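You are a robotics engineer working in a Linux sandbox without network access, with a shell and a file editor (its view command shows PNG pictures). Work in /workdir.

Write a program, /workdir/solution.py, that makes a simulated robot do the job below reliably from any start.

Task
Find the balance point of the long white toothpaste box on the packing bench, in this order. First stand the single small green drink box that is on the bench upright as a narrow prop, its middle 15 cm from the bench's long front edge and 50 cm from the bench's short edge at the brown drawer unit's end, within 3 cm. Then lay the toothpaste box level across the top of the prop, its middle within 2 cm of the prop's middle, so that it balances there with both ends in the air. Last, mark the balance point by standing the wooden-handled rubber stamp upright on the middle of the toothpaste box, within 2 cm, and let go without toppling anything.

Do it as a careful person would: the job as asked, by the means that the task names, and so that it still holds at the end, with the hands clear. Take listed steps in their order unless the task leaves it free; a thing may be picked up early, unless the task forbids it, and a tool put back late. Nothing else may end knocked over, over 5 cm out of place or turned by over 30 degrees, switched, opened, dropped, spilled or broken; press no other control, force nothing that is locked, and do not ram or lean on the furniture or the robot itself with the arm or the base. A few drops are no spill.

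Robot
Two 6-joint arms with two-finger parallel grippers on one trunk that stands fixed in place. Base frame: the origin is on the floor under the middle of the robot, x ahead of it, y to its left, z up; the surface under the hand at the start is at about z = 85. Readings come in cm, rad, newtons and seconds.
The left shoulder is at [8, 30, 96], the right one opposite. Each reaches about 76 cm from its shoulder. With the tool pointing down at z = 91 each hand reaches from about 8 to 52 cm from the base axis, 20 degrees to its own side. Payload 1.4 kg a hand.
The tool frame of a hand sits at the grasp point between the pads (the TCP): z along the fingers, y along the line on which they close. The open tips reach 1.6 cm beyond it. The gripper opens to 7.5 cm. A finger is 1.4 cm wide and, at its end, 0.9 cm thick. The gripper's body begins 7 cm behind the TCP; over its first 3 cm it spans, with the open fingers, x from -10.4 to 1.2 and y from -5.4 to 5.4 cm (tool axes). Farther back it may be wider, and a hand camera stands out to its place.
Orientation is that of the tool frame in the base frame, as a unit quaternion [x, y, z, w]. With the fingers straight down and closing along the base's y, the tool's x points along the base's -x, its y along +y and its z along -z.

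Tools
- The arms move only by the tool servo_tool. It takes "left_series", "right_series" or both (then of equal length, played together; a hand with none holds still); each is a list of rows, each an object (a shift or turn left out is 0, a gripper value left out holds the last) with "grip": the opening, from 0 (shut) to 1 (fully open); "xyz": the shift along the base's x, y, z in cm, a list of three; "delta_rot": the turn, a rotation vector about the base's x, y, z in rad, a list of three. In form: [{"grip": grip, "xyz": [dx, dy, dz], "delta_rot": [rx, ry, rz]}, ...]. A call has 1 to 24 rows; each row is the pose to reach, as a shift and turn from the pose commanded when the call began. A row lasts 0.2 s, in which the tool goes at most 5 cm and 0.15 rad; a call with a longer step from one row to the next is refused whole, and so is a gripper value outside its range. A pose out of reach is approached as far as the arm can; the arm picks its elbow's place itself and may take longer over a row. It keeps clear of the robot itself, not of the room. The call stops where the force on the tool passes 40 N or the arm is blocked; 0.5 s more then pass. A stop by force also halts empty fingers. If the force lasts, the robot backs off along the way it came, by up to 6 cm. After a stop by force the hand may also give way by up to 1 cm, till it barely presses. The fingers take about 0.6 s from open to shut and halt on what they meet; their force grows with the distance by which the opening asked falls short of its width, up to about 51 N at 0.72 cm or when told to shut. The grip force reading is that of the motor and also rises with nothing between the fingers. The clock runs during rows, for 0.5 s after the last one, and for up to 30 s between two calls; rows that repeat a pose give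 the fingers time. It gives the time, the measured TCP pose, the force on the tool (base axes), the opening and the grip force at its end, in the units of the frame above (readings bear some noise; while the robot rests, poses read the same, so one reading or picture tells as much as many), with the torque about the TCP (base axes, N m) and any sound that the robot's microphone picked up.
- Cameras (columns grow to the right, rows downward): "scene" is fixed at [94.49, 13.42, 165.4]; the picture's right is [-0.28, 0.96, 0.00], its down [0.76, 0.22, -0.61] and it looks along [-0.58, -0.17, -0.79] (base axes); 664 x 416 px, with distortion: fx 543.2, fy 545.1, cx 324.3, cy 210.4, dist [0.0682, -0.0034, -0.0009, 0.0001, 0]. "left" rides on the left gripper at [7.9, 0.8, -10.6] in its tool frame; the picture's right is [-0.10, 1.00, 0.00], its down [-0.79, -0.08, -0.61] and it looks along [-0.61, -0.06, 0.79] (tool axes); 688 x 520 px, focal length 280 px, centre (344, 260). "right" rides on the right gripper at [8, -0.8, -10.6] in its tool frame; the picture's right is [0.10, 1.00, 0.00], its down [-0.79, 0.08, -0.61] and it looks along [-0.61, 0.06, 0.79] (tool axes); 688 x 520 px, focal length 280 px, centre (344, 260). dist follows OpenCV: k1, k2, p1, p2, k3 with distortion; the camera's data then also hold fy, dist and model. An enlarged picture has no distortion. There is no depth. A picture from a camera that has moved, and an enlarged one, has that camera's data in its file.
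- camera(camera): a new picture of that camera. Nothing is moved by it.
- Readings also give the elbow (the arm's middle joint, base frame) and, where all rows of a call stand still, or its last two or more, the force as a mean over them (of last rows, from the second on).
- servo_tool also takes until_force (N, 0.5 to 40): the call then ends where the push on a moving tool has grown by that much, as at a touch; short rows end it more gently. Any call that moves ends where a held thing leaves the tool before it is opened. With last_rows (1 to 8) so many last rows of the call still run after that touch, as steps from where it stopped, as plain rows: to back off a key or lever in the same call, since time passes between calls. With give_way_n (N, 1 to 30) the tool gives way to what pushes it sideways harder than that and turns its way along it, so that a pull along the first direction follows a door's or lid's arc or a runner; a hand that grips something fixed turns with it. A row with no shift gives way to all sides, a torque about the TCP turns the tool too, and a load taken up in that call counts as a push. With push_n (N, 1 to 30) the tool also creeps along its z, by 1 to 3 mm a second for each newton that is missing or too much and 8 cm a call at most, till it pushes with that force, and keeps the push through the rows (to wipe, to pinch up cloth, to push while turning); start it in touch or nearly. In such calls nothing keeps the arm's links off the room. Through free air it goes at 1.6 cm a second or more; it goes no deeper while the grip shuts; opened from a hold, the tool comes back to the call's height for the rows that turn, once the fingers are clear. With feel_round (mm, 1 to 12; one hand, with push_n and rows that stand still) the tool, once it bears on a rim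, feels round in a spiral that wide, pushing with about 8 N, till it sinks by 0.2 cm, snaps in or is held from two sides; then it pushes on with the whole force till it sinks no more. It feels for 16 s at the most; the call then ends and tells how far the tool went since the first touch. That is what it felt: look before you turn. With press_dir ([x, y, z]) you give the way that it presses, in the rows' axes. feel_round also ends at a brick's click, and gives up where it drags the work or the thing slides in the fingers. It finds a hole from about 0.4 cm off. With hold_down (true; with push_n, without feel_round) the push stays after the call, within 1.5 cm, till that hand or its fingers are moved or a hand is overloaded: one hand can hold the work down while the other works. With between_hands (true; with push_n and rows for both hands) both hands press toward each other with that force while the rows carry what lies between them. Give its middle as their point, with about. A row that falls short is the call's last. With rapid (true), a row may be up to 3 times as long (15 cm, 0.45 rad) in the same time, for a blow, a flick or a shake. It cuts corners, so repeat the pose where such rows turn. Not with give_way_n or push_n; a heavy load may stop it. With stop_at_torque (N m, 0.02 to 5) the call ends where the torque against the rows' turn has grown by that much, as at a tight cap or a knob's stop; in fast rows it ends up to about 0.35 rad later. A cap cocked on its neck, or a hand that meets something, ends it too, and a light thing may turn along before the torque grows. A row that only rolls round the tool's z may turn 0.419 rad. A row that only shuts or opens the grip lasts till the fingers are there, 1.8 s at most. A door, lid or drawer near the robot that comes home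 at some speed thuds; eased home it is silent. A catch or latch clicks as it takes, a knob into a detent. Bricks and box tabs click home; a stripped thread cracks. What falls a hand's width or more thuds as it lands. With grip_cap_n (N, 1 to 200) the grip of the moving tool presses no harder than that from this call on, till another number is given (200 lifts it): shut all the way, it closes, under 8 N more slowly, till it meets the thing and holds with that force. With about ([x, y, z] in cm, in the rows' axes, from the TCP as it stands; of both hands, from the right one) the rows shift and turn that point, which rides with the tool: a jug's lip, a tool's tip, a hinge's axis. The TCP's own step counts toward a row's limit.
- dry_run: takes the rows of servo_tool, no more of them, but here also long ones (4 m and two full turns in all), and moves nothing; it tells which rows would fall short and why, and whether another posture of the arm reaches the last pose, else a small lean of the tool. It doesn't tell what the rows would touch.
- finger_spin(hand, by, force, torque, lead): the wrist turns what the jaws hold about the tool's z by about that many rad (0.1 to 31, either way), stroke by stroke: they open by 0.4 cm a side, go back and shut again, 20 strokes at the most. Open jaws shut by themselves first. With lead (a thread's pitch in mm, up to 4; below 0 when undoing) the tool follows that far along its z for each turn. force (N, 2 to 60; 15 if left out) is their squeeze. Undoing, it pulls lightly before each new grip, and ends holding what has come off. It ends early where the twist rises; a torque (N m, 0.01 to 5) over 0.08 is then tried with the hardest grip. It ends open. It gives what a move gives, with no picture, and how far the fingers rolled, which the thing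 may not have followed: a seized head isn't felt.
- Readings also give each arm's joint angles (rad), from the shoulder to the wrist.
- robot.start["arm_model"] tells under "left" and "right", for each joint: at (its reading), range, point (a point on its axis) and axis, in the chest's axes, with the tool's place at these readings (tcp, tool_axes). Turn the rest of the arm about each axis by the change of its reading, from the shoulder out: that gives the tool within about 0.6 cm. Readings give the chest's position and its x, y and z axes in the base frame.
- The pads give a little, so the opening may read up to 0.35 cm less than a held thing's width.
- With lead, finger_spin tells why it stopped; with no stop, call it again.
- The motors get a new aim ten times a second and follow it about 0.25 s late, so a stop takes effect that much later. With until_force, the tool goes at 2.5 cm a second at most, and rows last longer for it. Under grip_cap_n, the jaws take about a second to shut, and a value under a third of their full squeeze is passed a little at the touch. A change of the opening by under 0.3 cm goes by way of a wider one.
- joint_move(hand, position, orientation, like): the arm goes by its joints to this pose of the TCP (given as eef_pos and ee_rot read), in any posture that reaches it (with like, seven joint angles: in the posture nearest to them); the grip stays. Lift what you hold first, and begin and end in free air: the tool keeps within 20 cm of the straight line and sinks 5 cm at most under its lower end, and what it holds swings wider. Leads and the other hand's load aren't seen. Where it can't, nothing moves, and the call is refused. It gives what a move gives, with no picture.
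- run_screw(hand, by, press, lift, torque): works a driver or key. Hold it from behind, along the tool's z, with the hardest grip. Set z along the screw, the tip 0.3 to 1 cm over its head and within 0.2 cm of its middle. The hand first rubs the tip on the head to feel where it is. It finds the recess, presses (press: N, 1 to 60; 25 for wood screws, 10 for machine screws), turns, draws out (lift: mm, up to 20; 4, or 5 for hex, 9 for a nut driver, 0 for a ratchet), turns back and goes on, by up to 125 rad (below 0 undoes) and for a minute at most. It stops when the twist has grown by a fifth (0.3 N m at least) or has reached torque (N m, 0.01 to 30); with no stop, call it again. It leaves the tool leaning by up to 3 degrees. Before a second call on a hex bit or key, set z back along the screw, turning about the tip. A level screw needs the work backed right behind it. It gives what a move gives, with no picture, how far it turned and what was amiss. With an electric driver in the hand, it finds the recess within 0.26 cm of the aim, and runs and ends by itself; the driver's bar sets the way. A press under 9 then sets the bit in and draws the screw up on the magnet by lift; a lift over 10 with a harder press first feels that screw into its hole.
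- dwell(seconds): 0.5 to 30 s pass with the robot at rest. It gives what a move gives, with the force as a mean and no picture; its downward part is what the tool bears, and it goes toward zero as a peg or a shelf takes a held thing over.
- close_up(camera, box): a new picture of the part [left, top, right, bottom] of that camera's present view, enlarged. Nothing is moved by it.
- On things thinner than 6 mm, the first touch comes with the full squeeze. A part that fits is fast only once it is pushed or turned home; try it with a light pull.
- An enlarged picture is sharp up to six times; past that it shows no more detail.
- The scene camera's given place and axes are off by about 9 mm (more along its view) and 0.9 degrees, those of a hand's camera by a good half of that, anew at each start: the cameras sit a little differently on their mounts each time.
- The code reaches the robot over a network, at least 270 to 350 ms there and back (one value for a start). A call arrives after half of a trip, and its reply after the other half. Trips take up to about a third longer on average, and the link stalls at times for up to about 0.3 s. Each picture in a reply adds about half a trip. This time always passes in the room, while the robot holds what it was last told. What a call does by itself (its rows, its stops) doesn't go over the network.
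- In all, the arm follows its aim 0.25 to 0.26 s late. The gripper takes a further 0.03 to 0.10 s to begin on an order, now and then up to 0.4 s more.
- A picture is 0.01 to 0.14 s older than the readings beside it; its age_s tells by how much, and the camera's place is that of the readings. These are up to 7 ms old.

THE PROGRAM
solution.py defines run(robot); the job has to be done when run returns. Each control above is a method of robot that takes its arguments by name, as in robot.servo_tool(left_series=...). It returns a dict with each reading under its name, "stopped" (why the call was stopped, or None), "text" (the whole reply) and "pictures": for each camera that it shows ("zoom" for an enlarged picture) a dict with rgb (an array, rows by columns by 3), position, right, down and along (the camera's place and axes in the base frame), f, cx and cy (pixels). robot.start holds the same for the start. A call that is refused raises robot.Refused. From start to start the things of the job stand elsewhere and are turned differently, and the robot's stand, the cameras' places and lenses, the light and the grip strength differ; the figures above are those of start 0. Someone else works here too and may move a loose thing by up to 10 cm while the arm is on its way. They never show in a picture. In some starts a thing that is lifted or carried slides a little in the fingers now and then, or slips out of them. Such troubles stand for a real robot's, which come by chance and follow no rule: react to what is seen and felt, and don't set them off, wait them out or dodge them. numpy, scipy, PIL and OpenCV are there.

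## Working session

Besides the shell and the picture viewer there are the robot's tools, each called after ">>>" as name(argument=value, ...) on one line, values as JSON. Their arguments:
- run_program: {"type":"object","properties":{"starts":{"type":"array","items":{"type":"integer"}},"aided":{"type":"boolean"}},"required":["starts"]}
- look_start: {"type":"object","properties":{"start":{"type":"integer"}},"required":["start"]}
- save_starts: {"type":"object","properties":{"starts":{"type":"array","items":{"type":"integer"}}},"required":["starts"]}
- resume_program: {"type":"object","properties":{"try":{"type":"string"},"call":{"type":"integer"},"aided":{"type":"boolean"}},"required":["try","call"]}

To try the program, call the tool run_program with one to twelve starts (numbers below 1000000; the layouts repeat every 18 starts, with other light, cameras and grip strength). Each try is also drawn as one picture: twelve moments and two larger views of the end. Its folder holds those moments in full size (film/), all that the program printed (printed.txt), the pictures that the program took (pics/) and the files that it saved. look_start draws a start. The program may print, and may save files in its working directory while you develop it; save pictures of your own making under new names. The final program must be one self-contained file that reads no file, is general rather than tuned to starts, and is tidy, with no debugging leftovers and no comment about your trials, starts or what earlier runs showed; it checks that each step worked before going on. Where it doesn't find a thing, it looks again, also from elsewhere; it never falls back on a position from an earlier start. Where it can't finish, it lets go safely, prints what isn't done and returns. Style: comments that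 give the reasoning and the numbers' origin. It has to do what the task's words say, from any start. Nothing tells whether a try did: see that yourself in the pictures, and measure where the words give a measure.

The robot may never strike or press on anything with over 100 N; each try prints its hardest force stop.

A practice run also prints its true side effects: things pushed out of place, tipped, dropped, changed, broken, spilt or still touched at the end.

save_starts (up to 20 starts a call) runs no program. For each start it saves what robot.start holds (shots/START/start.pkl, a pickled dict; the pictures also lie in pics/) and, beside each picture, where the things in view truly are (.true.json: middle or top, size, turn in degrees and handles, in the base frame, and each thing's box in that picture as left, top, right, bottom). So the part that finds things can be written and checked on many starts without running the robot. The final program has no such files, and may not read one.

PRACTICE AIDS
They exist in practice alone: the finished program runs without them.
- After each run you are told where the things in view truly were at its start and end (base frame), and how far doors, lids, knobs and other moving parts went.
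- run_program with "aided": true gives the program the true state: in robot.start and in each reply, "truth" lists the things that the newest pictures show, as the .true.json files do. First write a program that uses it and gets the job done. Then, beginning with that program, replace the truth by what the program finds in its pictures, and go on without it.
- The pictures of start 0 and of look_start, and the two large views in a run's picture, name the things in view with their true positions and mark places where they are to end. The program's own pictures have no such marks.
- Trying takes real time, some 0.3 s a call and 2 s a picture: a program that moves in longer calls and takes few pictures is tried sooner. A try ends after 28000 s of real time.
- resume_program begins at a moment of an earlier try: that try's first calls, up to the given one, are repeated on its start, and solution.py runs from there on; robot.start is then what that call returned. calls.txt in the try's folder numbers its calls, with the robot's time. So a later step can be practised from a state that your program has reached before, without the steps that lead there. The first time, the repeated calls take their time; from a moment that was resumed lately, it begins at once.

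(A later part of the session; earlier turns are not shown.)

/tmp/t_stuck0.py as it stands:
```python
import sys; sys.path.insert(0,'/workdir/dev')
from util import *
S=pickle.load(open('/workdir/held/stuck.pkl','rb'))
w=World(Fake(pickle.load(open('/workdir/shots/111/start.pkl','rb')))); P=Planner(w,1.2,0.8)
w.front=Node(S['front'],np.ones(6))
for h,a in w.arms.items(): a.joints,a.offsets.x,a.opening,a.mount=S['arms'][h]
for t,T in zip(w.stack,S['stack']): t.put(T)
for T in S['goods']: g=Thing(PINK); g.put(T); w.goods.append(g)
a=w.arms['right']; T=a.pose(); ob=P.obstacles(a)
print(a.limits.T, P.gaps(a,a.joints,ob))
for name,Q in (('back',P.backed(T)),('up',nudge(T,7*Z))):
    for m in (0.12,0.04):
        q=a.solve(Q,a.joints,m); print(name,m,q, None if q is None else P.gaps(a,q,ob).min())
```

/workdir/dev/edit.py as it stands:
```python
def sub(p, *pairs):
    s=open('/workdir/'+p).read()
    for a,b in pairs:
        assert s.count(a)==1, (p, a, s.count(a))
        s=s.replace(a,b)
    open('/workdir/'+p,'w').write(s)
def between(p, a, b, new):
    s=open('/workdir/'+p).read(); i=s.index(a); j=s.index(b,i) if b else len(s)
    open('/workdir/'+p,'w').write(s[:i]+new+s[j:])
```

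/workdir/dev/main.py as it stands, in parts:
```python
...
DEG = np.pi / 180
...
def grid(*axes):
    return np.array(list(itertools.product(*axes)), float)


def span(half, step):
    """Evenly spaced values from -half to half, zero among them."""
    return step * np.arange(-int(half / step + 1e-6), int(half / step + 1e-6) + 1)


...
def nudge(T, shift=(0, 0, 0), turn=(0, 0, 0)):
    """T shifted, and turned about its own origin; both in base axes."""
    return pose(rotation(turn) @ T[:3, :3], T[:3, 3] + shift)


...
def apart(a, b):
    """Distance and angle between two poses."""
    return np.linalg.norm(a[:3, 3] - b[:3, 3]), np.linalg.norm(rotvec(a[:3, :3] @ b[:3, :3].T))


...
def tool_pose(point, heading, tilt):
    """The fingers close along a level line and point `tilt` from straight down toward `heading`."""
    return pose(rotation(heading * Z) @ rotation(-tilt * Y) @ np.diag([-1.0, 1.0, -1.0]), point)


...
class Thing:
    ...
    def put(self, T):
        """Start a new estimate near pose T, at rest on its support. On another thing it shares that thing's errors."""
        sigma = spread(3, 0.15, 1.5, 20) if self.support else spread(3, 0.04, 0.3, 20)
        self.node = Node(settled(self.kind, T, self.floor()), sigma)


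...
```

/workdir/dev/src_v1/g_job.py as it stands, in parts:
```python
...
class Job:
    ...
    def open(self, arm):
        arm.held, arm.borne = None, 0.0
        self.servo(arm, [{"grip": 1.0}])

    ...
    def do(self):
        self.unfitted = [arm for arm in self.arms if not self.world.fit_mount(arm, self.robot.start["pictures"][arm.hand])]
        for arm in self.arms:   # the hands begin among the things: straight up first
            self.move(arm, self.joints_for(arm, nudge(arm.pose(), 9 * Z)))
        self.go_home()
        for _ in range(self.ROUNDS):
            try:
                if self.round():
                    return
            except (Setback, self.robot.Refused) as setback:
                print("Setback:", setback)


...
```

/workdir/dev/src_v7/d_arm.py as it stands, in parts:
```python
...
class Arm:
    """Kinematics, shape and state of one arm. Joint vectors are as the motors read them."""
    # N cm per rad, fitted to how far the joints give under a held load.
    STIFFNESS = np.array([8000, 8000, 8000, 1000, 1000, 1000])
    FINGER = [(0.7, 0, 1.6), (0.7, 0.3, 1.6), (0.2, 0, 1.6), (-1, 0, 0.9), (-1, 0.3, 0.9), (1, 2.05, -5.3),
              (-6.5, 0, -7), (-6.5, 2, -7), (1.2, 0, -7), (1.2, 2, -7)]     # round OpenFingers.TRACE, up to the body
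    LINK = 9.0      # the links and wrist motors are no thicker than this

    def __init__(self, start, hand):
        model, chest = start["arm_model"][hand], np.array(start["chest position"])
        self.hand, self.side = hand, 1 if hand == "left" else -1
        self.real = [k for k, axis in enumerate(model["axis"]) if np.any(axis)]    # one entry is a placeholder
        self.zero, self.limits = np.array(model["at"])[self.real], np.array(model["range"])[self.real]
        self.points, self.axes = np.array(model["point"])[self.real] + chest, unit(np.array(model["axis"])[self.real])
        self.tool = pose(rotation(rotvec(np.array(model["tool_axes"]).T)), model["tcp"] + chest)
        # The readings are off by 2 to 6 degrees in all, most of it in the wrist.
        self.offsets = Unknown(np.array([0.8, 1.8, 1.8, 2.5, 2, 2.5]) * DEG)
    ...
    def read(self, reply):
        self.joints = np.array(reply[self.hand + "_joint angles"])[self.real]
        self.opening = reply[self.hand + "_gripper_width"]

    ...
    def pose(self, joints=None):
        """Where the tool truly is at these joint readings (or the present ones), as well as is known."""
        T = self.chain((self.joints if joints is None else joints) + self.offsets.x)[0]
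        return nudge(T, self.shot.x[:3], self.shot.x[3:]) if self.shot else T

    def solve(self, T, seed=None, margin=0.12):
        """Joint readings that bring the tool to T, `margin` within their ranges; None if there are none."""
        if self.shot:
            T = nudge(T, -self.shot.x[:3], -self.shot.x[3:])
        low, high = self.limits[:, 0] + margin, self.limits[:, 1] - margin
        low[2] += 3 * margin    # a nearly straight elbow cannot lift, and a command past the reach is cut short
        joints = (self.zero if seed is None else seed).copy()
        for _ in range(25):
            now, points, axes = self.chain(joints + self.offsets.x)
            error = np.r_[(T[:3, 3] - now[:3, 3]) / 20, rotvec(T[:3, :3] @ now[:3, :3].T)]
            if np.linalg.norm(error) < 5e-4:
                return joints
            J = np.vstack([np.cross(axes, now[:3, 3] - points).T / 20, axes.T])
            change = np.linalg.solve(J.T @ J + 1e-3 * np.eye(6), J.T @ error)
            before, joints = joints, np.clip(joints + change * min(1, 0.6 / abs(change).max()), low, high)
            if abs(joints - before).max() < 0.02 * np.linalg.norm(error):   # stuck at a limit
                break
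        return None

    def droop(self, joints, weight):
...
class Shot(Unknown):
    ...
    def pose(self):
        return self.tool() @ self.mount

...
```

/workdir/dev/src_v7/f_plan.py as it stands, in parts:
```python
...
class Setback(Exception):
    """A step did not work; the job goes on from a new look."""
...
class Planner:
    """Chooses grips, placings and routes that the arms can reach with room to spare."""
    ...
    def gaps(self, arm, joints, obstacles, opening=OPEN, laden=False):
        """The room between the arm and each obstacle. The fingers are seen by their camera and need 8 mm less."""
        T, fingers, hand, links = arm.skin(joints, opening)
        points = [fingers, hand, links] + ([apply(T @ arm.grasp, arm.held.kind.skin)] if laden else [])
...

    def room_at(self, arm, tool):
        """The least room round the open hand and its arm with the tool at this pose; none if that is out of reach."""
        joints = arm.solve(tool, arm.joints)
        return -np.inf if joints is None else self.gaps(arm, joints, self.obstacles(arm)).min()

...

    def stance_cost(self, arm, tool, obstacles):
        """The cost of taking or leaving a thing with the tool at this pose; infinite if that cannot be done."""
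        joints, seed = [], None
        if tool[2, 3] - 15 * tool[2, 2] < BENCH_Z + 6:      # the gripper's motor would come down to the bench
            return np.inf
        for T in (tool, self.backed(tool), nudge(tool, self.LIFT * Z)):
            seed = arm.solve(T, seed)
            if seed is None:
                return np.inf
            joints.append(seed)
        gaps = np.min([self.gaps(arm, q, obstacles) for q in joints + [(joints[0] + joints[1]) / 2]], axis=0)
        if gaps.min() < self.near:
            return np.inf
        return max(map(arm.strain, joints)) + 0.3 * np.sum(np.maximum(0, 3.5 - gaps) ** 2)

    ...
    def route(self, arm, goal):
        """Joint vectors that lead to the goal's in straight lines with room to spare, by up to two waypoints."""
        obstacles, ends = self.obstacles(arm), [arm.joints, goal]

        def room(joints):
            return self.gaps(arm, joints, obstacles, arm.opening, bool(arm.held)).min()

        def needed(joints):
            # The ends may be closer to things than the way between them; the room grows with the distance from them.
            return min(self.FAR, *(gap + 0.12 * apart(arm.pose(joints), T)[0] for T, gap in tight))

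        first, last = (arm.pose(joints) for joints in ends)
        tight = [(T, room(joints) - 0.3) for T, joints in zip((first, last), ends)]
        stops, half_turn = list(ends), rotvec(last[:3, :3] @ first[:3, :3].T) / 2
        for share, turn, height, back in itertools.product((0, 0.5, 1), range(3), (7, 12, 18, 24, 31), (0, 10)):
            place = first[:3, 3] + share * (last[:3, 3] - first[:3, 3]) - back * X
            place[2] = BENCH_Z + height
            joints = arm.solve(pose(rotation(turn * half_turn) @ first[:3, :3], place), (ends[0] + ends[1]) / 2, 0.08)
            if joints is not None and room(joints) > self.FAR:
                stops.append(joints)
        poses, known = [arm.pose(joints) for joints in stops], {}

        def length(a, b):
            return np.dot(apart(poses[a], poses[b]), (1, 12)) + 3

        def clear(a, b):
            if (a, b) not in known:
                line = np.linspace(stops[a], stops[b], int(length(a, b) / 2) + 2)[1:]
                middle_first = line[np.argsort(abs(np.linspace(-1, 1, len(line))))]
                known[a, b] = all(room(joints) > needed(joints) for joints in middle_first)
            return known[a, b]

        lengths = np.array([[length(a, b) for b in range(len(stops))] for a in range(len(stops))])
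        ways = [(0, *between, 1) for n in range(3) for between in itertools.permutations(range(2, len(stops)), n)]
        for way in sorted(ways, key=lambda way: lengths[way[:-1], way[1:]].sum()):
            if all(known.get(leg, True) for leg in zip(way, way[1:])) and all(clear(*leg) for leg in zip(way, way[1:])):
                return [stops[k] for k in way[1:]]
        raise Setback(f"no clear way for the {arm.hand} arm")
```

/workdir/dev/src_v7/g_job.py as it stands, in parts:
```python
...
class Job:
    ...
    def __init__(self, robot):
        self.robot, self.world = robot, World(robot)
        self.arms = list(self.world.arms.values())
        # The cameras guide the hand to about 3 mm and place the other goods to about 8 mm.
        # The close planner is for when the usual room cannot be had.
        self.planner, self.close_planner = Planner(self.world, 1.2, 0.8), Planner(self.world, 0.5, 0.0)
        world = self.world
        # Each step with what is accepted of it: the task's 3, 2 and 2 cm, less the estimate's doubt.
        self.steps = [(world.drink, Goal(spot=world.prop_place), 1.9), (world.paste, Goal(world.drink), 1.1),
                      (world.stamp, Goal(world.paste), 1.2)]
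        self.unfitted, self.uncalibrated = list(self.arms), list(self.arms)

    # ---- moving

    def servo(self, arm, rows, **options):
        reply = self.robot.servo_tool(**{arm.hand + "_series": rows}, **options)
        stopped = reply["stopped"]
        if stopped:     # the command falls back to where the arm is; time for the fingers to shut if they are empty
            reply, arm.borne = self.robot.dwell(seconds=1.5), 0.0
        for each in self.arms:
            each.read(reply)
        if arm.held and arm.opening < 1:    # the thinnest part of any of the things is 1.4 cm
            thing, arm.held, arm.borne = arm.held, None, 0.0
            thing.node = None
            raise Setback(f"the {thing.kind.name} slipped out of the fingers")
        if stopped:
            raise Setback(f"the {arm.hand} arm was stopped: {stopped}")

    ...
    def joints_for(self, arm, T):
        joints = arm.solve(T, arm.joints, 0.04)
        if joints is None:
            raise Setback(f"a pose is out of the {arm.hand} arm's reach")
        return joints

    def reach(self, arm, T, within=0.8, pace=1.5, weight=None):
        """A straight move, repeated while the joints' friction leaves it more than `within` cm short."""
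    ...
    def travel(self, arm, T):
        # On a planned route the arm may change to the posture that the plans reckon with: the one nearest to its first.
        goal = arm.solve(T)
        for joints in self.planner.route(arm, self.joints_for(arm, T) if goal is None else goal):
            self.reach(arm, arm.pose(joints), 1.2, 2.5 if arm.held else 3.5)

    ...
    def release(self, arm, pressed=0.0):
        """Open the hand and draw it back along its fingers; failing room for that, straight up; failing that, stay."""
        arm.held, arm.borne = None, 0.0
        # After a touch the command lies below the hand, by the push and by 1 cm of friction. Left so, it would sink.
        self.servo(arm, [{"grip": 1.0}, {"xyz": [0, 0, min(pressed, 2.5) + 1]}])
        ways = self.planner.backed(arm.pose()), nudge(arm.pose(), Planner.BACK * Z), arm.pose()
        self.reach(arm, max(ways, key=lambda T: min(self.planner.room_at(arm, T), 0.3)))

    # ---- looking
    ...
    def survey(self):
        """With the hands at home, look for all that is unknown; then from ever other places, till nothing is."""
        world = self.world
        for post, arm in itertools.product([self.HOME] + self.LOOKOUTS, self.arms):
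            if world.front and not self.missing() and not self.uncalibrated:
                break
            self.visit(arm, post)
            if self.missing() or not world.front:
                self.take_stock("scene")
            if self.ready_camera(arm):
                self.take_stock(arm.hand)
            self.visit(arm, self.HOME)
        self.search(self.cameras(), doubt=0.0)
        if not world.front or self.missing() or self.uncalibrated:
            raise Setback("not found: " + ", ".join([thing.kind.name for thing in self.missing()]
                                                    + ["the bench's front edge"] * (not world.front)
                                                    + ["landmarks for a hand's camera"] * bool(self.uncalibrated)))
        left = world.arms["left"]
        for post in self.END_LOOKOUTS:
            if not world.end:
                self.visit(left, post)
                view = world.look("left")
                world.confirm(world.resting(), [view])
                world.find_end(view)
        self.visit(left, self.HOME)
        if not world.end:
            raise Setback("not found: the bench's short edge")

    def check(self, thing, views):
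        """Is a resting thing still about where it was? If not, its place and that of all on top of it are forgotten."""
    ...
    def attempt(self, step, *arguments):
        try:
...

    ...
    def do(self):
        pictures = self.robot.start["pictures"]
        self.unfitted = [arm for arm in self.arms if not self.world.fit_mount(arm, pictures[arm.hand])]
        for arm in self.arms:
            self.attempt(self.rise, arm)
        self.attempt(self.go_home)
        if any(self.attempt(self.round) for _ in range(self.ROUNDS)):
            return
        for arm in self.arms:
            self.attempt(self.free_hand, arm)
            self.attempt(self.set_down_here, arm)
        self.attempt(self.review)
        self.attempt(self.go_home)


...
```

```bash
cd /workdir; cat > /tmp/e1.py <<'EOF'
import sys; sys.path.insert(0,'/workdir/dev')
from edit import *
between('src/f_plan.py','    def room_at(self','    def stance_cost', '''    def room(self, arm, joints, obstacles):
        """The least room round the arm at these joints, with its fingers and load as they are now."""
        return self.gaps(arm, joints, obstacles, arm.opening, bool(arm.held)).min()

    def room_at(self, arm, tool, margin=0.12):
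        """The same with the tool at this pose; none if that is out of reach."""
        joints = arm.solve(tool, arm.joints, margin)
        return -np.inf if joints is None else self.room(arm, joints, self.obstacles(arm))

    def backed(self, tool):
        return tool @ pose(place=-self.BACK * Z)

    def way_out(self, arm):
        """The pose nearby that gives a hand the most room, and to which it can go without coming closer to anything."""
        obstacles, tool = self.obstacles(arm), arm.pose()
        least = min(self.room(arm, arm.joints, obstacles), 2) - 0.2

        def merit(T):
            goal = arm.solve(T, arm.joints, Arm.MARGIN)
            if goal is None or any(self.room(arm, q, obstacles) < least for q in np.linspace(arm.joints, goal, 8)):
                return -np.inf
            return min(self.room(arm, goal, obstacles), self.FAR + 1) - 0.05 * apart(T, self.backed(tool))[0]

        return max([tool] + [nudge(tool, shift) for shift in grid(*[span(6, 2)] * 3)], key=merit)

''')
sub('src/f_plan.py',
('''        def room(joints):
            return self.gaps(arm, joints, obstacles, arm.opening, bool(arm.held)).min()

''',''),
('''        tight = [(T, room(joints) - 0.3) for''','''        tight = [(T, self.room(arm, joints, obstacles) - 0.3) for'''),
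('''joints is not None and room(joints) > self.FAR''','''joints is not None and self.room(arm, joints, obstacles) > self.FAR'''),
('''all(room(joints) > needed(joints) for joints in middle_first)''','''all(self.room(arm, joints, obstacles) > needed(joints) for joints in middle_first)'''),
('''        """Joint vectors that lead to the goal's in straight lines with room to spare, by up to two waypoints."""''',
 '''        """Joint vectors that lead to the goal's in straight lines with room to spare, by up to two waypoints; or None."""'''.replace('Joint vectors that lead','Joints that lead')),
('''        raise Setback(f"no clear way for the {arm.hand} arm")\n''','''        return None\n'''),
)
sub('src/d_arm.py',
('''    LINK = 9.0      # the links and wrist motors are no thicker than this
''','''    LINK = 9.0      # the links and wrist motors are no thicker than this
    MARGIN = 0.04   # how near to a joint's limit it may be sent; plans keep three times that, to allow for corrections
'''),
('margin=0.12):','margin=3 * MARGIN):'))
sub('src/f_plan.py',('def room_at(self, arm, tool, margin=0.12):','def room_at(self, arm, tool, margin=3 * Arm.MARGIN):'))
sub('src/g_job.py',
('arm.solve(T, arm.joints, 0.04)','arm.solve(T, arm.joints, Arm.MARGIN)'),
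('''        for joints in self.planner.route(arm, self.joints_for(arm, T) if goal is None else goal):
''','''        goal = self.joints_for(arm, T) if goal is None else goal
        route = self.planner.route(arm, goal)
        if not route:
            self.reach(arm, self.planner.way_out(arm))
            route = self.planner.route(arm, goal)
        if not route:
            raise Setback(f"no clear way for the {arm.hand} arm")
        for joints in route:
'''),
('''        """Open the hand and draw it back along its fingers; failing room for that, straight up; failing that, stay."""''',
 '''        """Open the hand and draw it back along its fingers; failing room for that, by any other way."""'''),
('''        ways = self.planner.backed(arm.pose()), nudge(arm.pose(), Planner.BACK * Z), arm.pose()
        self.reach(arm, max(ways, key=lambda T: min(self.planner.room_at(arm, T), 0.3)))
''','''        back = self.planner.backed(arm.pose())
        self.reach(arm, back if self.planner.room_at(arm, back, Arm.MARGIN) > 0.3 else self.planner.way_out(arm))
'''),
('''            thing.node = None
            self.release(arm, pressed)
''','''            thing.put(arm.pose() @ arm.grasp)
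            try:
                self.release(arm, pressed)
            finally:
                thing.node = None       # it may well have toppled
'''),
('''        self.unfitted, self.uncalibrated = list(self.arms), list(self.arms)
''','''        self.unfitted, self.uncalibrated = list(self.arms), list(self.arms)
        self.failed_surveys = 0
'''),
('''        world = self.world
        for post, arm in itertools.product([self.HOME]''','''        world = self.world
        self.failed_surveys += 1
        for post, arm in itertools.product([self.HOME]'''),
('''            raise Setback("not found: the bench's short edge")
''','''            raise Setback("not found: the bench's short edge")
        self.failed_surveys = 0
'''),
('''        if any(self.attempt(self.round) for _ in range(self.ROUNDS)):
            return
''','''        for _ in range(self.ROUNDS):
            if self.attempt(self.round):
                return
            if self.failed_surveys == 3:    # what so many looks from all sides do not show is no longer on the bench
                break
'''),
)
EOF
python /tmp/e1.py && dev/build.sh dev && awk 'length>120{print FILENAME": "FNR}' src/*.py
cat > /tmp/t_stuck1.py <<'EOF'
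exec(open('/tmp/t_stuck0.py').read())
import time; t=time.time()
W=P.way_out(a); print(W[:3,3]-T[:3,3], P.room_at(a,W,0.04), time.time()-t)
home=tool_pose((38,-34,113),38*DEG,53*DEG)
print('route now', P.route(a,a.solve(home)))
a.joints=a.solve(W,a.joints,0.04)
print('route after', P.route(a,a.solve(home)))
EOF
OMP_NUM_THREADS=1 OPENBLAS_NUM_THREADS=1 python /tmp/t_stuck1.py; cat dev/util.py | head -30
```

```text
[[-2.58 -1.54  0.03 -1.54  0.03 -2.06]
 [ 3.02  2.06  3.05  1.54  3.11  2.06]] [ 4.68 13.53 12.95 17.95 21.72 32.88 12.72 28.94 24.37 30.61 33.57 33.31 34.11 35.5  35.49 25.8   1.07  6.32  6.83  9.42  8.51  6.89 13.2 ]
back 0.12 None None
back 0.04 [0.3  1.11 0.49 1.48 0.83 1.71] 2.129181068287674
up 0.12 None None
up 0.04 None None
[ 2. -6.  2.] 2.7201011361922953 4.8278117179870605
route now [array([-0.53, -0.05,  1.99,  1.27,  1.09, -0.15]), array([-0.42, -0.11,  1.49,  1.26,  0.83, -0.81])]
route after [array([-0.42, -0.11,  1.49,  1.26,  0.83, -0.81])]
import sys,pickle,json,time,glob
sys.path.insert(0,'/workdir/dev')
import main as M
from main import *
np.set_printoptions(precision=2,suppress=True,linewidth=220)
def tpose(t): return pose(rotation(t['yaw']*DEG*Z),t['centre'])
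KEY={'drink box':'barley','toothpaste box':'tooth','stamp':'rubber','pink box':'pink'}
def truth_of(truth,kind,near=None):
    c=[t for t in truth if t['name'].startswith(KEY[kind.name]) and 'centre' in t]
    if not c: return None
    return min(c,key=lambda t:np.linalg.norm(np.array(t['centre'])-near)) if near is not None else c[0]
def err(T,t):
    e=T[:3,3]-t['centre']; y=(np.degrees(np.arctan2(T[1,0],T[0,0]))-t['yaw']+90)%180-90 if 'yaw' in t else np.nan
    return np.r_[e,y,lean(T)/DEG]
def overlay(view,sights,scale=1,label=''):
    im=cv2.resize(view.rgb,None,fx=scale,fy=scale).copy()
    for s in sights:
        if not s.usable: continue
        P=apply(inverse(view.camera.pose())@s.node.pose(),s.points); uv=view.pixels(P)
        for p in uv: cv2.circle(im,tuple(int(round((v+.5)*scale-.5)) for v in p),1,(0,255,255) if s.good else (255,0,0),-1)
        p=uv.min(0)*scale; cv2.putText(im,'%.2f e%.2f c%.2f s%.2f'%(s.score,s.edge,s.colour,s.share),(int(p[0]),max(24,int(p[1])-3)),0,.4,(255,255,0))
    cv2.putText(im,label,(3,12),0,.45,(255,255,255))
    return im
def sheet(ims,cols,out,sc=1):
    h=max(i.shape[0] for i in ims);w=max(i.shape[1] for i in ims); S=np.zeros((h*((len(ims)+cols-1)//cols),w*cols,3),np.uint8)
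    for k,i in enumerate(ims): S[k//cols*h:k//cols*h+i.shape[0],k%cols*w:k%cols*w+i.shape[1]]=i
    cv2.imwrite(out,cv2.resize(S,None,fx=sc,fy=sc,interpolation=cv2.INTER_AREA)[...,::-1])
class Fake:
    def __init__(s,start): s.start=start
FE=[(35,49),(30,54),(35,49),(35,54),(35,49),(30,54),(30,54),(35,49),(30,59),(35,59),(30,59),(30,54),(35,49),(30,59),(30,59),(30,49),(30,59),(35,49)]
```

```bash
cd /workdir; cat src/c_vision.py; cat dev/sab.py
```

```text
# ---------------------------------------------------------------------------- fitting to pictures

def read(image, pixels):
    return cv2.remap(image, np.atleast_2d(pixels[..., 0]).astype(np.float32),
                     np.atleast_2d(pixels[..., 1]).astype(np.float32), cv2.INTER_LINEAR,
                     borderMode=cv2.BORDER_REPLICATE).reshape(pixels.shape[:-1] + image.shape[2:])


def given_pose(picture):
    axes = np.c_[picture["right"], picture["down"], picture["along"]]
    return pose(rotation(rotvec(axes)), picture["position"])


class Lens:
    """A pinhole camera; `camera` is the estimate of its pose."""

    def __init__(self, camera, f, centre):
        self.camera, self.f, self.centre = camera, f, centre

    def pixels(self, points):
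        """Pixel places of points that are given in the camera's frame."""
        return self.f * points[..., :2] / np.maximum(points[..., 2:], 0.1) + self.centre - 0.5

    def rays(self, pixels):
        return np.concatenate([(pixels + 0.5 - self.centre) / self.f, np.ones(pixels.shape[:-1] + (1,))], -1)

    def normals(self, points, along):
        tangent = unit(self.pixels(points + 0.02 * along) - self.pixels(points))
        return tangent[..., ::-1] * [-1, 1]


class View(Lens):
    """One picture, free of distortion. `robot` are the robot's solids that may hide things in it."""
    COARSE = 4      # pixels to a cell of the depth map of what hides things

    def __init__(self, picture, camera, robot):
        super().__init__(camera, picture["f"], np.array([picture["cx"], picture["cy"]], float))
        self.rgb = picture["rgb"]
        if picture.get("dist") is not None:
            ideal = np.array([[self.f, 0, self.centre[0]], [0, self.f, self.centre[1]], [0, 0, 1]])
            real = ideal.copy()
            real[1, 1] = picture.get("fy", self.f)
            self.rgb = cv2.undistort(self.rgb, real, np.array(picture["dist"], float), None, ideal)
        self.robot, self.size = robot, np.array(self.rgb.shape[1::-1])
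        log = np.log(cv2.GaussianBlur(self.rgb.astype(np.float32), (0, 0), 0.9) + 6)
        self.colour = np.dstack([log.mean(2), log[..., 0] - log[..., 1], log[..., 2] - log[..., 1]])
        # Shadows change brightness alone, so a change of chroma counts for more as an edge.
        self.contrast = self.colour * np.float32([1, 2.5, 2.5])
        self.grey, self.cache = np.zeros(3, np.float32), {}

    def cover(self, solids):
        """A coarse map of the depth at which the robot or these solids end the view, with a margin round them."""
        cells = (np.dstack(np.meshgrid(*[np.arange(-(-n // self.COARSE)) for n in self.size])) + 0.5) * self.COARSE
        rays, depth = self.rays(cells - 0.5), np.full(cells.shape[:2], 1e6, np.float32)
        to_camera = inverse(self.camera.pose())
        for solid in self.robot + solids:
            solid = solid.at(to_camera)
            if solid.corners[:, 2].max() > 0:
                corners = np.clip(self.pixels(solid.corners), 0, self.size) / self.COARSE
                (left, top), (right, bottom) = corners.min(0).astype(int), np.ceil(corners.max(0)).astype(int)
                part = np.s_[top:bottom, left:right]
                depth[part] = np.minimum(depth[part], solid.entry(np.zeros(3), rays[part]))
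        return cv2.erode(depth, np.ones((3, 3)))

    def sees(self, points, cover):
        """Which points (camera's frame) lie within the picture and in front of the cover."""
        pixels = self.pixels(points)
        within = (pixels > 3).all(-1) & (pixels < self.size - 4).all(-1) & (points[..., 2] > 1.5)
        cells = (pixels * within[..., None] / self.COARSE).astype(int)
        return within & (points[..., 2] < cover[cells[..., 1], cells[..., 0]] + 0.4)

    def likeness(self, kind, reach=0):
        """For each pixel, how surely the kind's colour lies within `reach` pixels of it."""
        if (kind, reach) not in self.cache:
            image = kind.likeness(self.colour - self.grey).astype(np.float32)
            self.cache[kind, reach] = cv2.dilate(image, np.ones((2 * reach + 1,) * 2))
        return self.cache[kind, reach]

    def edges(self, shrink):
        """For 12 directions of the normal, how surely such an edge lies within two pixels in the shrunk picture."""
        if shrink not in self.cache:
            small = cv2.resize(self.contrast, None, fx=1 / shrink, fy=1 / shrink, interpolation=cv2.INTER_AREA)
            dx, dy = (cv2.Sobel(small, cv2.CV_32F, *order) / 8 for order in ((1, 0), (0, 1)))
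            xx, xy, yy = (dx * dx).sum(2), (dx * dy).sum(2), (dy * dy).sum(2)
            maps = []
            for angle in np.arange(12) * np.pi / 12:
                c, s = np.cos(angle), np.sin(angle)
                across = np.sqrt(abs(c * c * xx + 2 * c * s * xy + s * s * yy))
                strength = np.maximum(across - 2 * np.sqrt(abs(xx + yy - across ** 2)), 0).astype(np.float32)
                maps.append(cv2.GaussianBlur(cv2.dilate(strength / (strength + 0.03), np.ones((3, 3))), (0, 0), 1))
            self.cache[shrink] = np.array(maps)
        return self.cache[shrink]


def marks_in(view, kind, T):
    """The marks of a thing at pose T, in the camera's frame; and that pose in the camera's frame."""
    relative = inverse(view.camera.pose()) @ T
    marks, turn = kind.marks(inverse(relative)[:3, 3]), relative[:3, :3].T
    return Marks(apply(relative, marks.points), marks.along @ turn, marks.outward @ turn,
                 apply(relative, marks.inside), apply(relative, marks.outside)), relative


def colour_match(view, kind, cover, inside, outside, doubt=0):
    """Mean likeness inside less that outside. `doubt` more points count as misses, to the harm of hidden poses."""
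    depth = np.median(inside[..., 2])
    reach = int(np.clip(kind.colour_reach * view.f / max(depth, 1), 0, 12) + 0.5)
    means = []
    for points, image in ((inside, view.likeness(kind, reach)), (outside, view.likeness(kind))):
        seen = view.sees(points, cover)
        values = read(image, view.pixels(points)) if points.size else seen
        means.append((values * seen).sum(-1) / (seen.sum(-1) + doubt + 1e-6))
    return means[0] - means[1]


def rate(view, kind, marks, cover, moved, shrink):
    """Rough scores of many poses at once; `moved` takes n points to their (poses x n) places."""
    points, maps = moved(marks.points), view.edges(shrink)
    normals = view.normals(marks.points, marks.along)
    direction = np.round(np.arctan2(normals[:, 1], normals[:, 0]) / np.pi * 12).astype(int) % 12
    seen = view.sees(points, cover)
    cells = ((view.pixels(points) + 0.5) * seen[..., None] / shrink).astype(int)
    cells = np.minimum(cells, np.array(maps.shape[:0:-1]) - 1)
    edge = (maps[direction, cells[..., 1], cells[..., 0]] * seen).sum(1) / (seen.sum(1) + 0.25 * seen.shape[1] + 1)
    if not len(marks.inside):
        return edge
    return edge + colour_match(view, kind, cover, moved(marks.inside), moved(marks.outside), 0.25 * len(marks.inside))


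class Sighting:
    """A kind's outline at a node's pose, matched to the nearest edges within `window` cm in one view."""

    def __init__(self, view, kind, node, cover, window):
        self.lens, self.kind, self.node = Lens(view.camera, view.f, view.centre), kind, node
        marks, relative = marks_in(view, kind, node.pose())
        seen = view.sees(marks.points, cover)
        self.share, self.score = seen.mean() if len(seen) else 0.0, 0.0
        self.usable = seen.sum() >= 12
        if not self.usable:
            return
        points, outward = marks.points[seen], marks.outward[seen]
        pixels, normals = view.pixels(points), view.normals(points, marks.along[seen])
        per_cm = view.f / points[:, 2]
        # Across each edge point, the step in colour over 1.4 mm (three pixels at least), averaged along the edge.
        offsets = np.outer(window * per_cm + 1.5, np.linspace(-1, 1, 33))
        places = pixels[:, None] + offsets[..., None] * normals[:, None]
        half = (np.maximum(1.5, 0.07 * per_cm)[:, None] * normals)[:, None]
        beside = [places + k * half[..., ::-1] * [-1, 1] for k in (-1.5, 0, 1.5)]
        step = np.mean([read(view.contrast, p + half) - read(view.contrast, p - half) for p in beside], axis=0)
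        step = np.linalg.norm(step, axis=2)
        peak = np.zeros(step.shape, bool)
        peak[:, 1:-1] = (step[:, 1:-1] >= step[:, 2:]) & (step[:, 1:-1] >= step[:, :-2])
        strength = peak * step / (step + 0.07)      # a step of 7 % is about the faintest that stands out of the grain
        # Where the thing's colour should end, an edge counts fully only if it does; that passes over shadows and print.
        side = np.sign(np.sum((view.pixels(points + 0.02 * outward) - pixels) * normals, 1))[:, None]
        fall = side * (read(view.likeness(kind), places - 1.3 * half) - read(view.likeness(kind), places + 1.3 * half))
        strength *= np.where(side == 0, 1, 0.5 + 0.5 * np.clip(2.5 * fall, -0.5, 1))
        strength *= np.exp(-np.linspace(-1, 1, 33) ** 2)
        best = np.arange(len(points)), strength.argmax(1)
        self.points, self.found, self.normals = apply(inverse(relative), points), places[best], normals
        # An edge is good to 0.7 pixels and 0.6 mm, a rounded fold or bulging end to 1.5 mm. Neighbouring points
        # err alike, so all together count as about 16 independent ones.
        self.noise = np.hypot(0.7, np.where(outward.any(1), 0.06, 0.15) * per_cm)
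        self.weight = strength[best] ** 2 * min(1, 16 / len(points)) / self.noise ** 2
        self.edge = strength[best].mean()
        self.colour = colour_match(view, kind, cover, marks.inside, marks.outside) if len(marks.inside) else self.edge
        self.score = np.sqrt(self.edge * max(self.colour, 0))

    @property
    def good(self):
        return self.score > self.kind.pass_mark and self.share > 0.3

    @property
    def merit(self):
        return self.score * self.share ** 0.25

    def equations(self, camera, T, leniency):
        """Normal equations for a small motion (shift, turn about the origin) from pose T; outliers count less."""
        world = apply(T, self.points)
        points = apply(inverse(camera), world)
        miss = np.sum((self.found - self.lens.pixels(points)) * self.normals, 1)
        gradient = np.c_[self.normals, -np.sum(self.normals * points[:, :2], 1) / points[:, 2]]
        gradient = gradient * self.lens.f / points[:, 2:] @ camera[:3, :3].T
        jacobian = np.hstack([gradient, np.cross(world, gradient)])
        weighted = jacobian.T * self.weight / (1 + (miss / (leniency * self.noise)) ** 2)
        return weighted @ jacobian, weighted @ miss


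class Adjustment:
    """One Gauss-Newton step on the unknowns behind some sightings; with `fixed_cameras`, only on the things'."""

    def __init__(self, sightings, leniency, fixed_cameras=False):
        poses = {node: node.pose() for node in {node for s in sightings for node in (s.node, s.lens.camera)}}
        motions = {node: node.motions() for node in poses}
        relatives = [{} for _ in sightings]     # the motion of each thing relative to the camera that saw it
        for s, relative in zip(sightings, relatives):
            for u, M in motions[s.node] + ([] if fixed_cameras else [(u, -M) for u, M in motions[s.lens.camera]]):
                relative[u] = relative.get(u, 0) + M
        self.unknowns = list(dict.fromkeys(u for relative in relatives for u in relative))
        first = {u: 6 * k for k, u in enumerate(self.unknowns)}
        sigma, self.start = (np.concatenate(v) for v in zip(*[(u.sigma, u.x) for u in self.unknowns]))
        self.H, b, self.parts = np.diag(sigma ** -2), -self.start / sigma ** 2, []
        for s, relative in zip(sightings, relatives):
            columns, M = np.concatenate([first[u] + np.arange(6) for u in relative]), np.hstack(list(relative.values()))
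            H6, b6 = s.equations(poses[s.lens.camera], poses[s.node], leniency)
            self.H[np.ix_(columns, columns)] += M.T @ H6 @ M
            b[columns] += M.T @ b6
            self.parts.append((columns, M, H6, b6))
        self.step = np.linalg.solve(self.H, b)

    def take(self, share=1.0):
        for u, x in zip(self.unknowns, (self.start + share * self.step).reshape(-1, 6)):
            u.x = x

    def surprises(self, count):
        """For each of the last sightings, its chi-square against what all the others say; about 6 if it is sound."""
        covariance, result = np.linalg.inv(self.H), []
        for columns, M, H6, b6 in self.parts[-count:]:
            left = b6 - H6 @ M @ self.step[columns]
            scatter = H6 - H6 @ M @ covariance[np.ix_(columns, columns)] @ M.T @ H6
            result.append(left @ np.linalg.lstsq(scatter, left, rcond=1e-11)[0])
        return result


def refine(view, kind, T, sigma, cover):
    """Pull an outline from pose T onto the picture's edges, in ever narrower windows."""
    node = Node(T, sigma)
    for window in (0.7, 0.55, 0.4, 0.3, 0.2):
        sighting = Sighting(view, kind, node, cover, window)
        if not sighting.usable:
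            return sighting
        for leniency in (12 * window, 6 * window):
            Adjustment([sighting], leniency, fixed_cameras=True).take()
    return Sighting(view, kind, node, cover, 0.15)


def search(view, kind, poses, shifts, sigma, cover, tries=3):
    """Rate each of the poses at each of the shifts, refine the best few, and give the best sighting."""
    in_camera = shifts @ view.camera.pose()[:3, :3]
    depth = max((inverse(view.camera.pose()) @ poses[0])[2, 3], 8)
    shrink = max(1.0, round(0.17 * view.f / depth * 2) / 2)     # about 1.7 mm a pixel, to suit shifts 4 to 5 mm apart
    rated = []
    for T in poses:
        scores = rate(view, kind, marks_in(view, kind, T)[0], cover, lambda p: p + in_camera[:, None], shrink)
        rated.append((scores.max(), nudge(T, shifts[scores.argmax()])))
    rated.sort(key=lambda pair: -pair[0])
    return max((refine(view, kind, T, sigma, cover) for _, T in rated[:tries]), key=lambda s: s.merit)


def emblem_shows(kind, T, views, covers):
    """How much more chroma of the emblem's hue its places have than the plain ones across their faces' middles.

    At each place the best solid patch of 3 mm near it counts: a small miss does no harm, and lettering is too thin.
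    """
    place, hue = kind.emblem
    along, up = span(1.0, 0.1), span(0.5, 0.1)
    area, contrasts = grid(along, [0], up) + place, []
    for (view, cover), side in itertools.product(zip(views, covers), (-1, 1)):
        relative = inverse(view.camera.pose()) @ T
        points = apply(relative, np.array([area * [side, side, 1], area * [-side, side, -1]]))
        if (-side * unit(points) @ relative[:3, 1] > 0.35).all() and view.sees(points, cover).all():
            tints = read(view.colour, view.pixels(points)) @ [0, np.cos(hue * DEG), np.sin(hue * DEG)]
            printed, plain = [cv2.erode(tint, np.ones((3, 3)))[1:-1, 1:-1].max()
                              for tint in tints.reshape(2, len(along), len(up))]
            contrasts.append(printed - plain)
    return np.mean(contrasts) if contrasts else 0.0


# ---- sabotage (development only): drop the thing once during its carry
_SAB = %s
_done = []
_travel = Job.travel
def _sab_travel(j, arm, T):
    sc = _SAB.get(tuple(j.robot.start['left_eef_pos'] + j.robot.start['right_eef_pos']), [])
    for k, (name, share, height, tilt) in enumerate(sc):
        if arm.held and arm.held.kind.name.startswith(name) and k not in _done:
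            _done.append(k)
            A = arm.pose()
            if share < 1:
                M = pose(rotation(share * rotvec(T[:3, :3] @ A[:3, :3].T)) @ A[:3, :3], A[:3, 3] + share * (T[:3, 3] - A[:3, 3]))
                M[2, 3] = A[2, 3] + height
            else: M = nudge(T, height * Z)
            for sign in (1, -1):
                if arm.solve(M @ pose(rotation(sign * tilt * DEG * Y)), arm.joints, 0.1) is not None: M = M @ pose(rotation(sign * tilt * DEG * Y)); break
            _travel(j, arm, M)
            _p('SABOTAGE', name, _d(arm.pose() @ arm.grasp))
            j.robot.servo_tool(**{arm.hand + '_series': [{'grip': min(1, (arm.opening + 1.5) / 7.5)}] * 4})
            j.servo(arm, [{'grip': 0.0}])
    return _travel(j, arm, T)
Job.travel = _sab_travel
```

```bash
cd /workdir; ls runs | tail -8; for r in 022_start109 022_start113 022_start112; do echo == $r; grep -E "PLAN|SABOT|SETBACK" runs/$r/trace.txt | cut -c1-150; grep -A3 "review" runs/$r/trace.txt | grep stamp | cut -c1-150 | uniq; done
```

```text
021_start233
021_start234
022_start109
022_start110
022_start111
022_start112
022_start113
022_start114
== 022_start109
[ 30  79s] PLAN drink box right cost 2.0 tilt 55 to [44.79  3.98 85.  ]
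[ 81 161s] PLAN toothpaste box left cost 3.3 tilt 45 to [45.76  4.53 97.53]
[ 89 177s] SETBACK the toothpaste box is not where it was
[102 226s] PLAN toothpaste box left cost 3.4 tilt 45 to [45.79  4.65 97.52]
[157 338s] PLAN stamp right cost 0.3 tilt 55 to [ 45.8    4.79 101.24]
[182 392s] SABOTAGE stamp (48.4 -9.1 98.2 y5 l1.7)
[184 397s] SETBACK the stamp slipped out of the fingers
[200 424s] PLAN stamp right cost 0.3 tilt 55 to [ 45.75   4.84 101.32]
        stamp (48.3 -16.0 88.9 y5 l0.0) n1 true [48.4, -15.8, 88.9] y4.0 t0 err [-0.14 -0.2  -0.  ] None
        stamp (49.3 -15.2 88.8 y5 l0.5) n11 true [48.4, -15.8, 88.9] y4.0 t0 err [ 0.92  0.57 -0.07] [45.58  4.36 85.  ]
        stamp (49.4 -15.1 88.8 y6 l0.5) n13 true [48.4, -15.8, 88.9] y4.0 t0 err [ 0.97  0.69 -0.08] [45.61  4.51 85.  ]
        stamp (49.5 -15.1 88.8 y5 l0.7) n24 true [48.4, -15.8, 88.9] y4.0 t0 err [ 1.07  0.69 -0.09] [45.61  4.77 85.  ]
        stamp (48.5 -9.0 88.9 y-175 l0.0) n1 true [47.5, -9.8, 88.9] y4.0 t0 err [ 0.96  0.78 -0.  ] [45.59  4.81 85.  ]
        stamp (46.1 4.6 105.1 y170 l0.4) n3 true [45.3, 3.8, 105.1] y-11.0 t0 err [ 0.79  0.81 -0.03] [45.63  4.8  85.  ]
        stamp (46.1 4.6 105.0 y170 l0.9) n6 true [45.3, 3.8, 105.1] y-11.0 t0 err [ 0.76  0.82 -0.11] [45.63  4.82 85.  ]
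== 022_start113
[ 22  71s] PLAN drink box right cost 1.6 tilt 45 to [44.82  3.48 85.  ]
[ 74 149s] PLAN toothpaste box left cost 3.5 tilt 45 to [45.72  3.83 97.52]
[124 260s] PLAN stamp right cost 0.8 tilt 55 to [ 45.95   3.74 101.24]
[148 318s] SABOTAGE stamp (46.3 4.7 112.1 y177 l34.8)
[150 323s] SETBACK the stamp slipped out of the fingers
[165 353s] PLAN stamp right cost 7.7 tilt 40 to [ 52.89 -17.44  85.  ]
[227 494s] PLAN stamp right cost 4.4 tilt 20 to [ 46.01   3.7  101.37]
        stamp (35.5 -14.4 88.9 y105 l0.0) n1 true [36.4, -12.5, 88.9] y-74.0 t0 err [-0.93 -1.94 -0.  ] None
        stamp (37.0 -12.2 88.9 y104 l0.1) n8 true [36.4, -12.5, 88.9] y-74.0 t0 err [ 0.63  0.28 -0.02] [45.58  3.83 85.  ]
        stamp (37.0 -12.1 88.9 y105 l0.2) n10 true [36.4, -12.5, 88.9] y-74.0 t0 err [ 0.57  0.4  -0.03] [45.3   4.36 85.  ]
        stamp (56.7 -5.4 86.5 y-77 l89.9) n2 true [55.9, -6.3, 86.6] y-79.0 t89 err [ 0.79  0.87 -0.06] [45.36  4.4  85.  ]
        stamp (53.4 -17.5 86.6 y-18 l89.8) n2 true [52.5, -18.4, 86.6] y-19.0 t89 err [ 0.87  0.88 -0.04] [45.44  4.27 85.  ]
        stamp (46.1 4.1 105.2 y162 l2.7) n3 true [45.9, 3.8, 105.1] y160.0 t1 err [0.24 0.32 0.07] [45.42  4.42 85.  ]
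        stamp (46.1 4.2 105.1 y161 l4.3) n6 true [45.9, 3.8, 105.1] y160.0 t1 err [0.23 0.41 0.01] [45.42  4.47 85.  ]
== 022_start112
[ 21  62s] PLAN drink box right cost 1.7 tilt 55 to [49.55 -1.6  85.  ]
[ 80 151s] PLAN toothpaste box left cost 3.6 tilt 45 to [51.23 -1.33 97.5 ]
[118 222s] SABOTAGE tooth (51.7 2.4 104.5 y176 l10.7)
[120 226s] SETBACK the toothpaste box slipped out of the fingers
[135 276s] PLAN toothpaste box left cost 3.4 tilt 45 to [50.72 -0.46 97.49]
[189 384s] PLAN stamp right cost 0.6 tilt 55 to [ 50.53  -0.41 101.29]
        stamp (41.9 -13.6 88.9 y-22 l0.1) n1 true [42.6, -12.9, 88.9] y-22.0 t0 err [-0.71 -0.69 -0.  ] None
        stamp (43.8 -12.4 88.9 y-23 l0.1) n11 true [42.6, -12.9, 88.9] y-22.0 t0 err [ 1.17  0.53 -0.04] [50.88 -1.23 85.  ]
        stamp (43.6 -11.7 88.9 y-21 l0.2) n12 true [42.6, -12.9, 88.9] y-22.0 t0 err [ 0.96  1.24 -0.04] [50.45 -0.05 85.  ]
        stamp (43.6 -11.5 88.9 y-21 l0.3) n13 true [42.6, -12.9, 88.9] y-22.0 t0 err [ 0.96  1.39 -0.04] [50.38  0.11 85.  ]
        stamp (51.1 -0.9 105.3 y9 l0.7) n2 true [50.4, -2.9, 105.1] y6.0 t1 err [0.65 2.05 0.2 ] [50.58  0.12 85.  ]
        stamp (51.1 -0.8 105.3 y9 l1.0) n4 true [50.4, -2.9, 105.1] y6.0 t1 err [0.67 2.06 0.18] [50.59  0.14 85.  ]
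```

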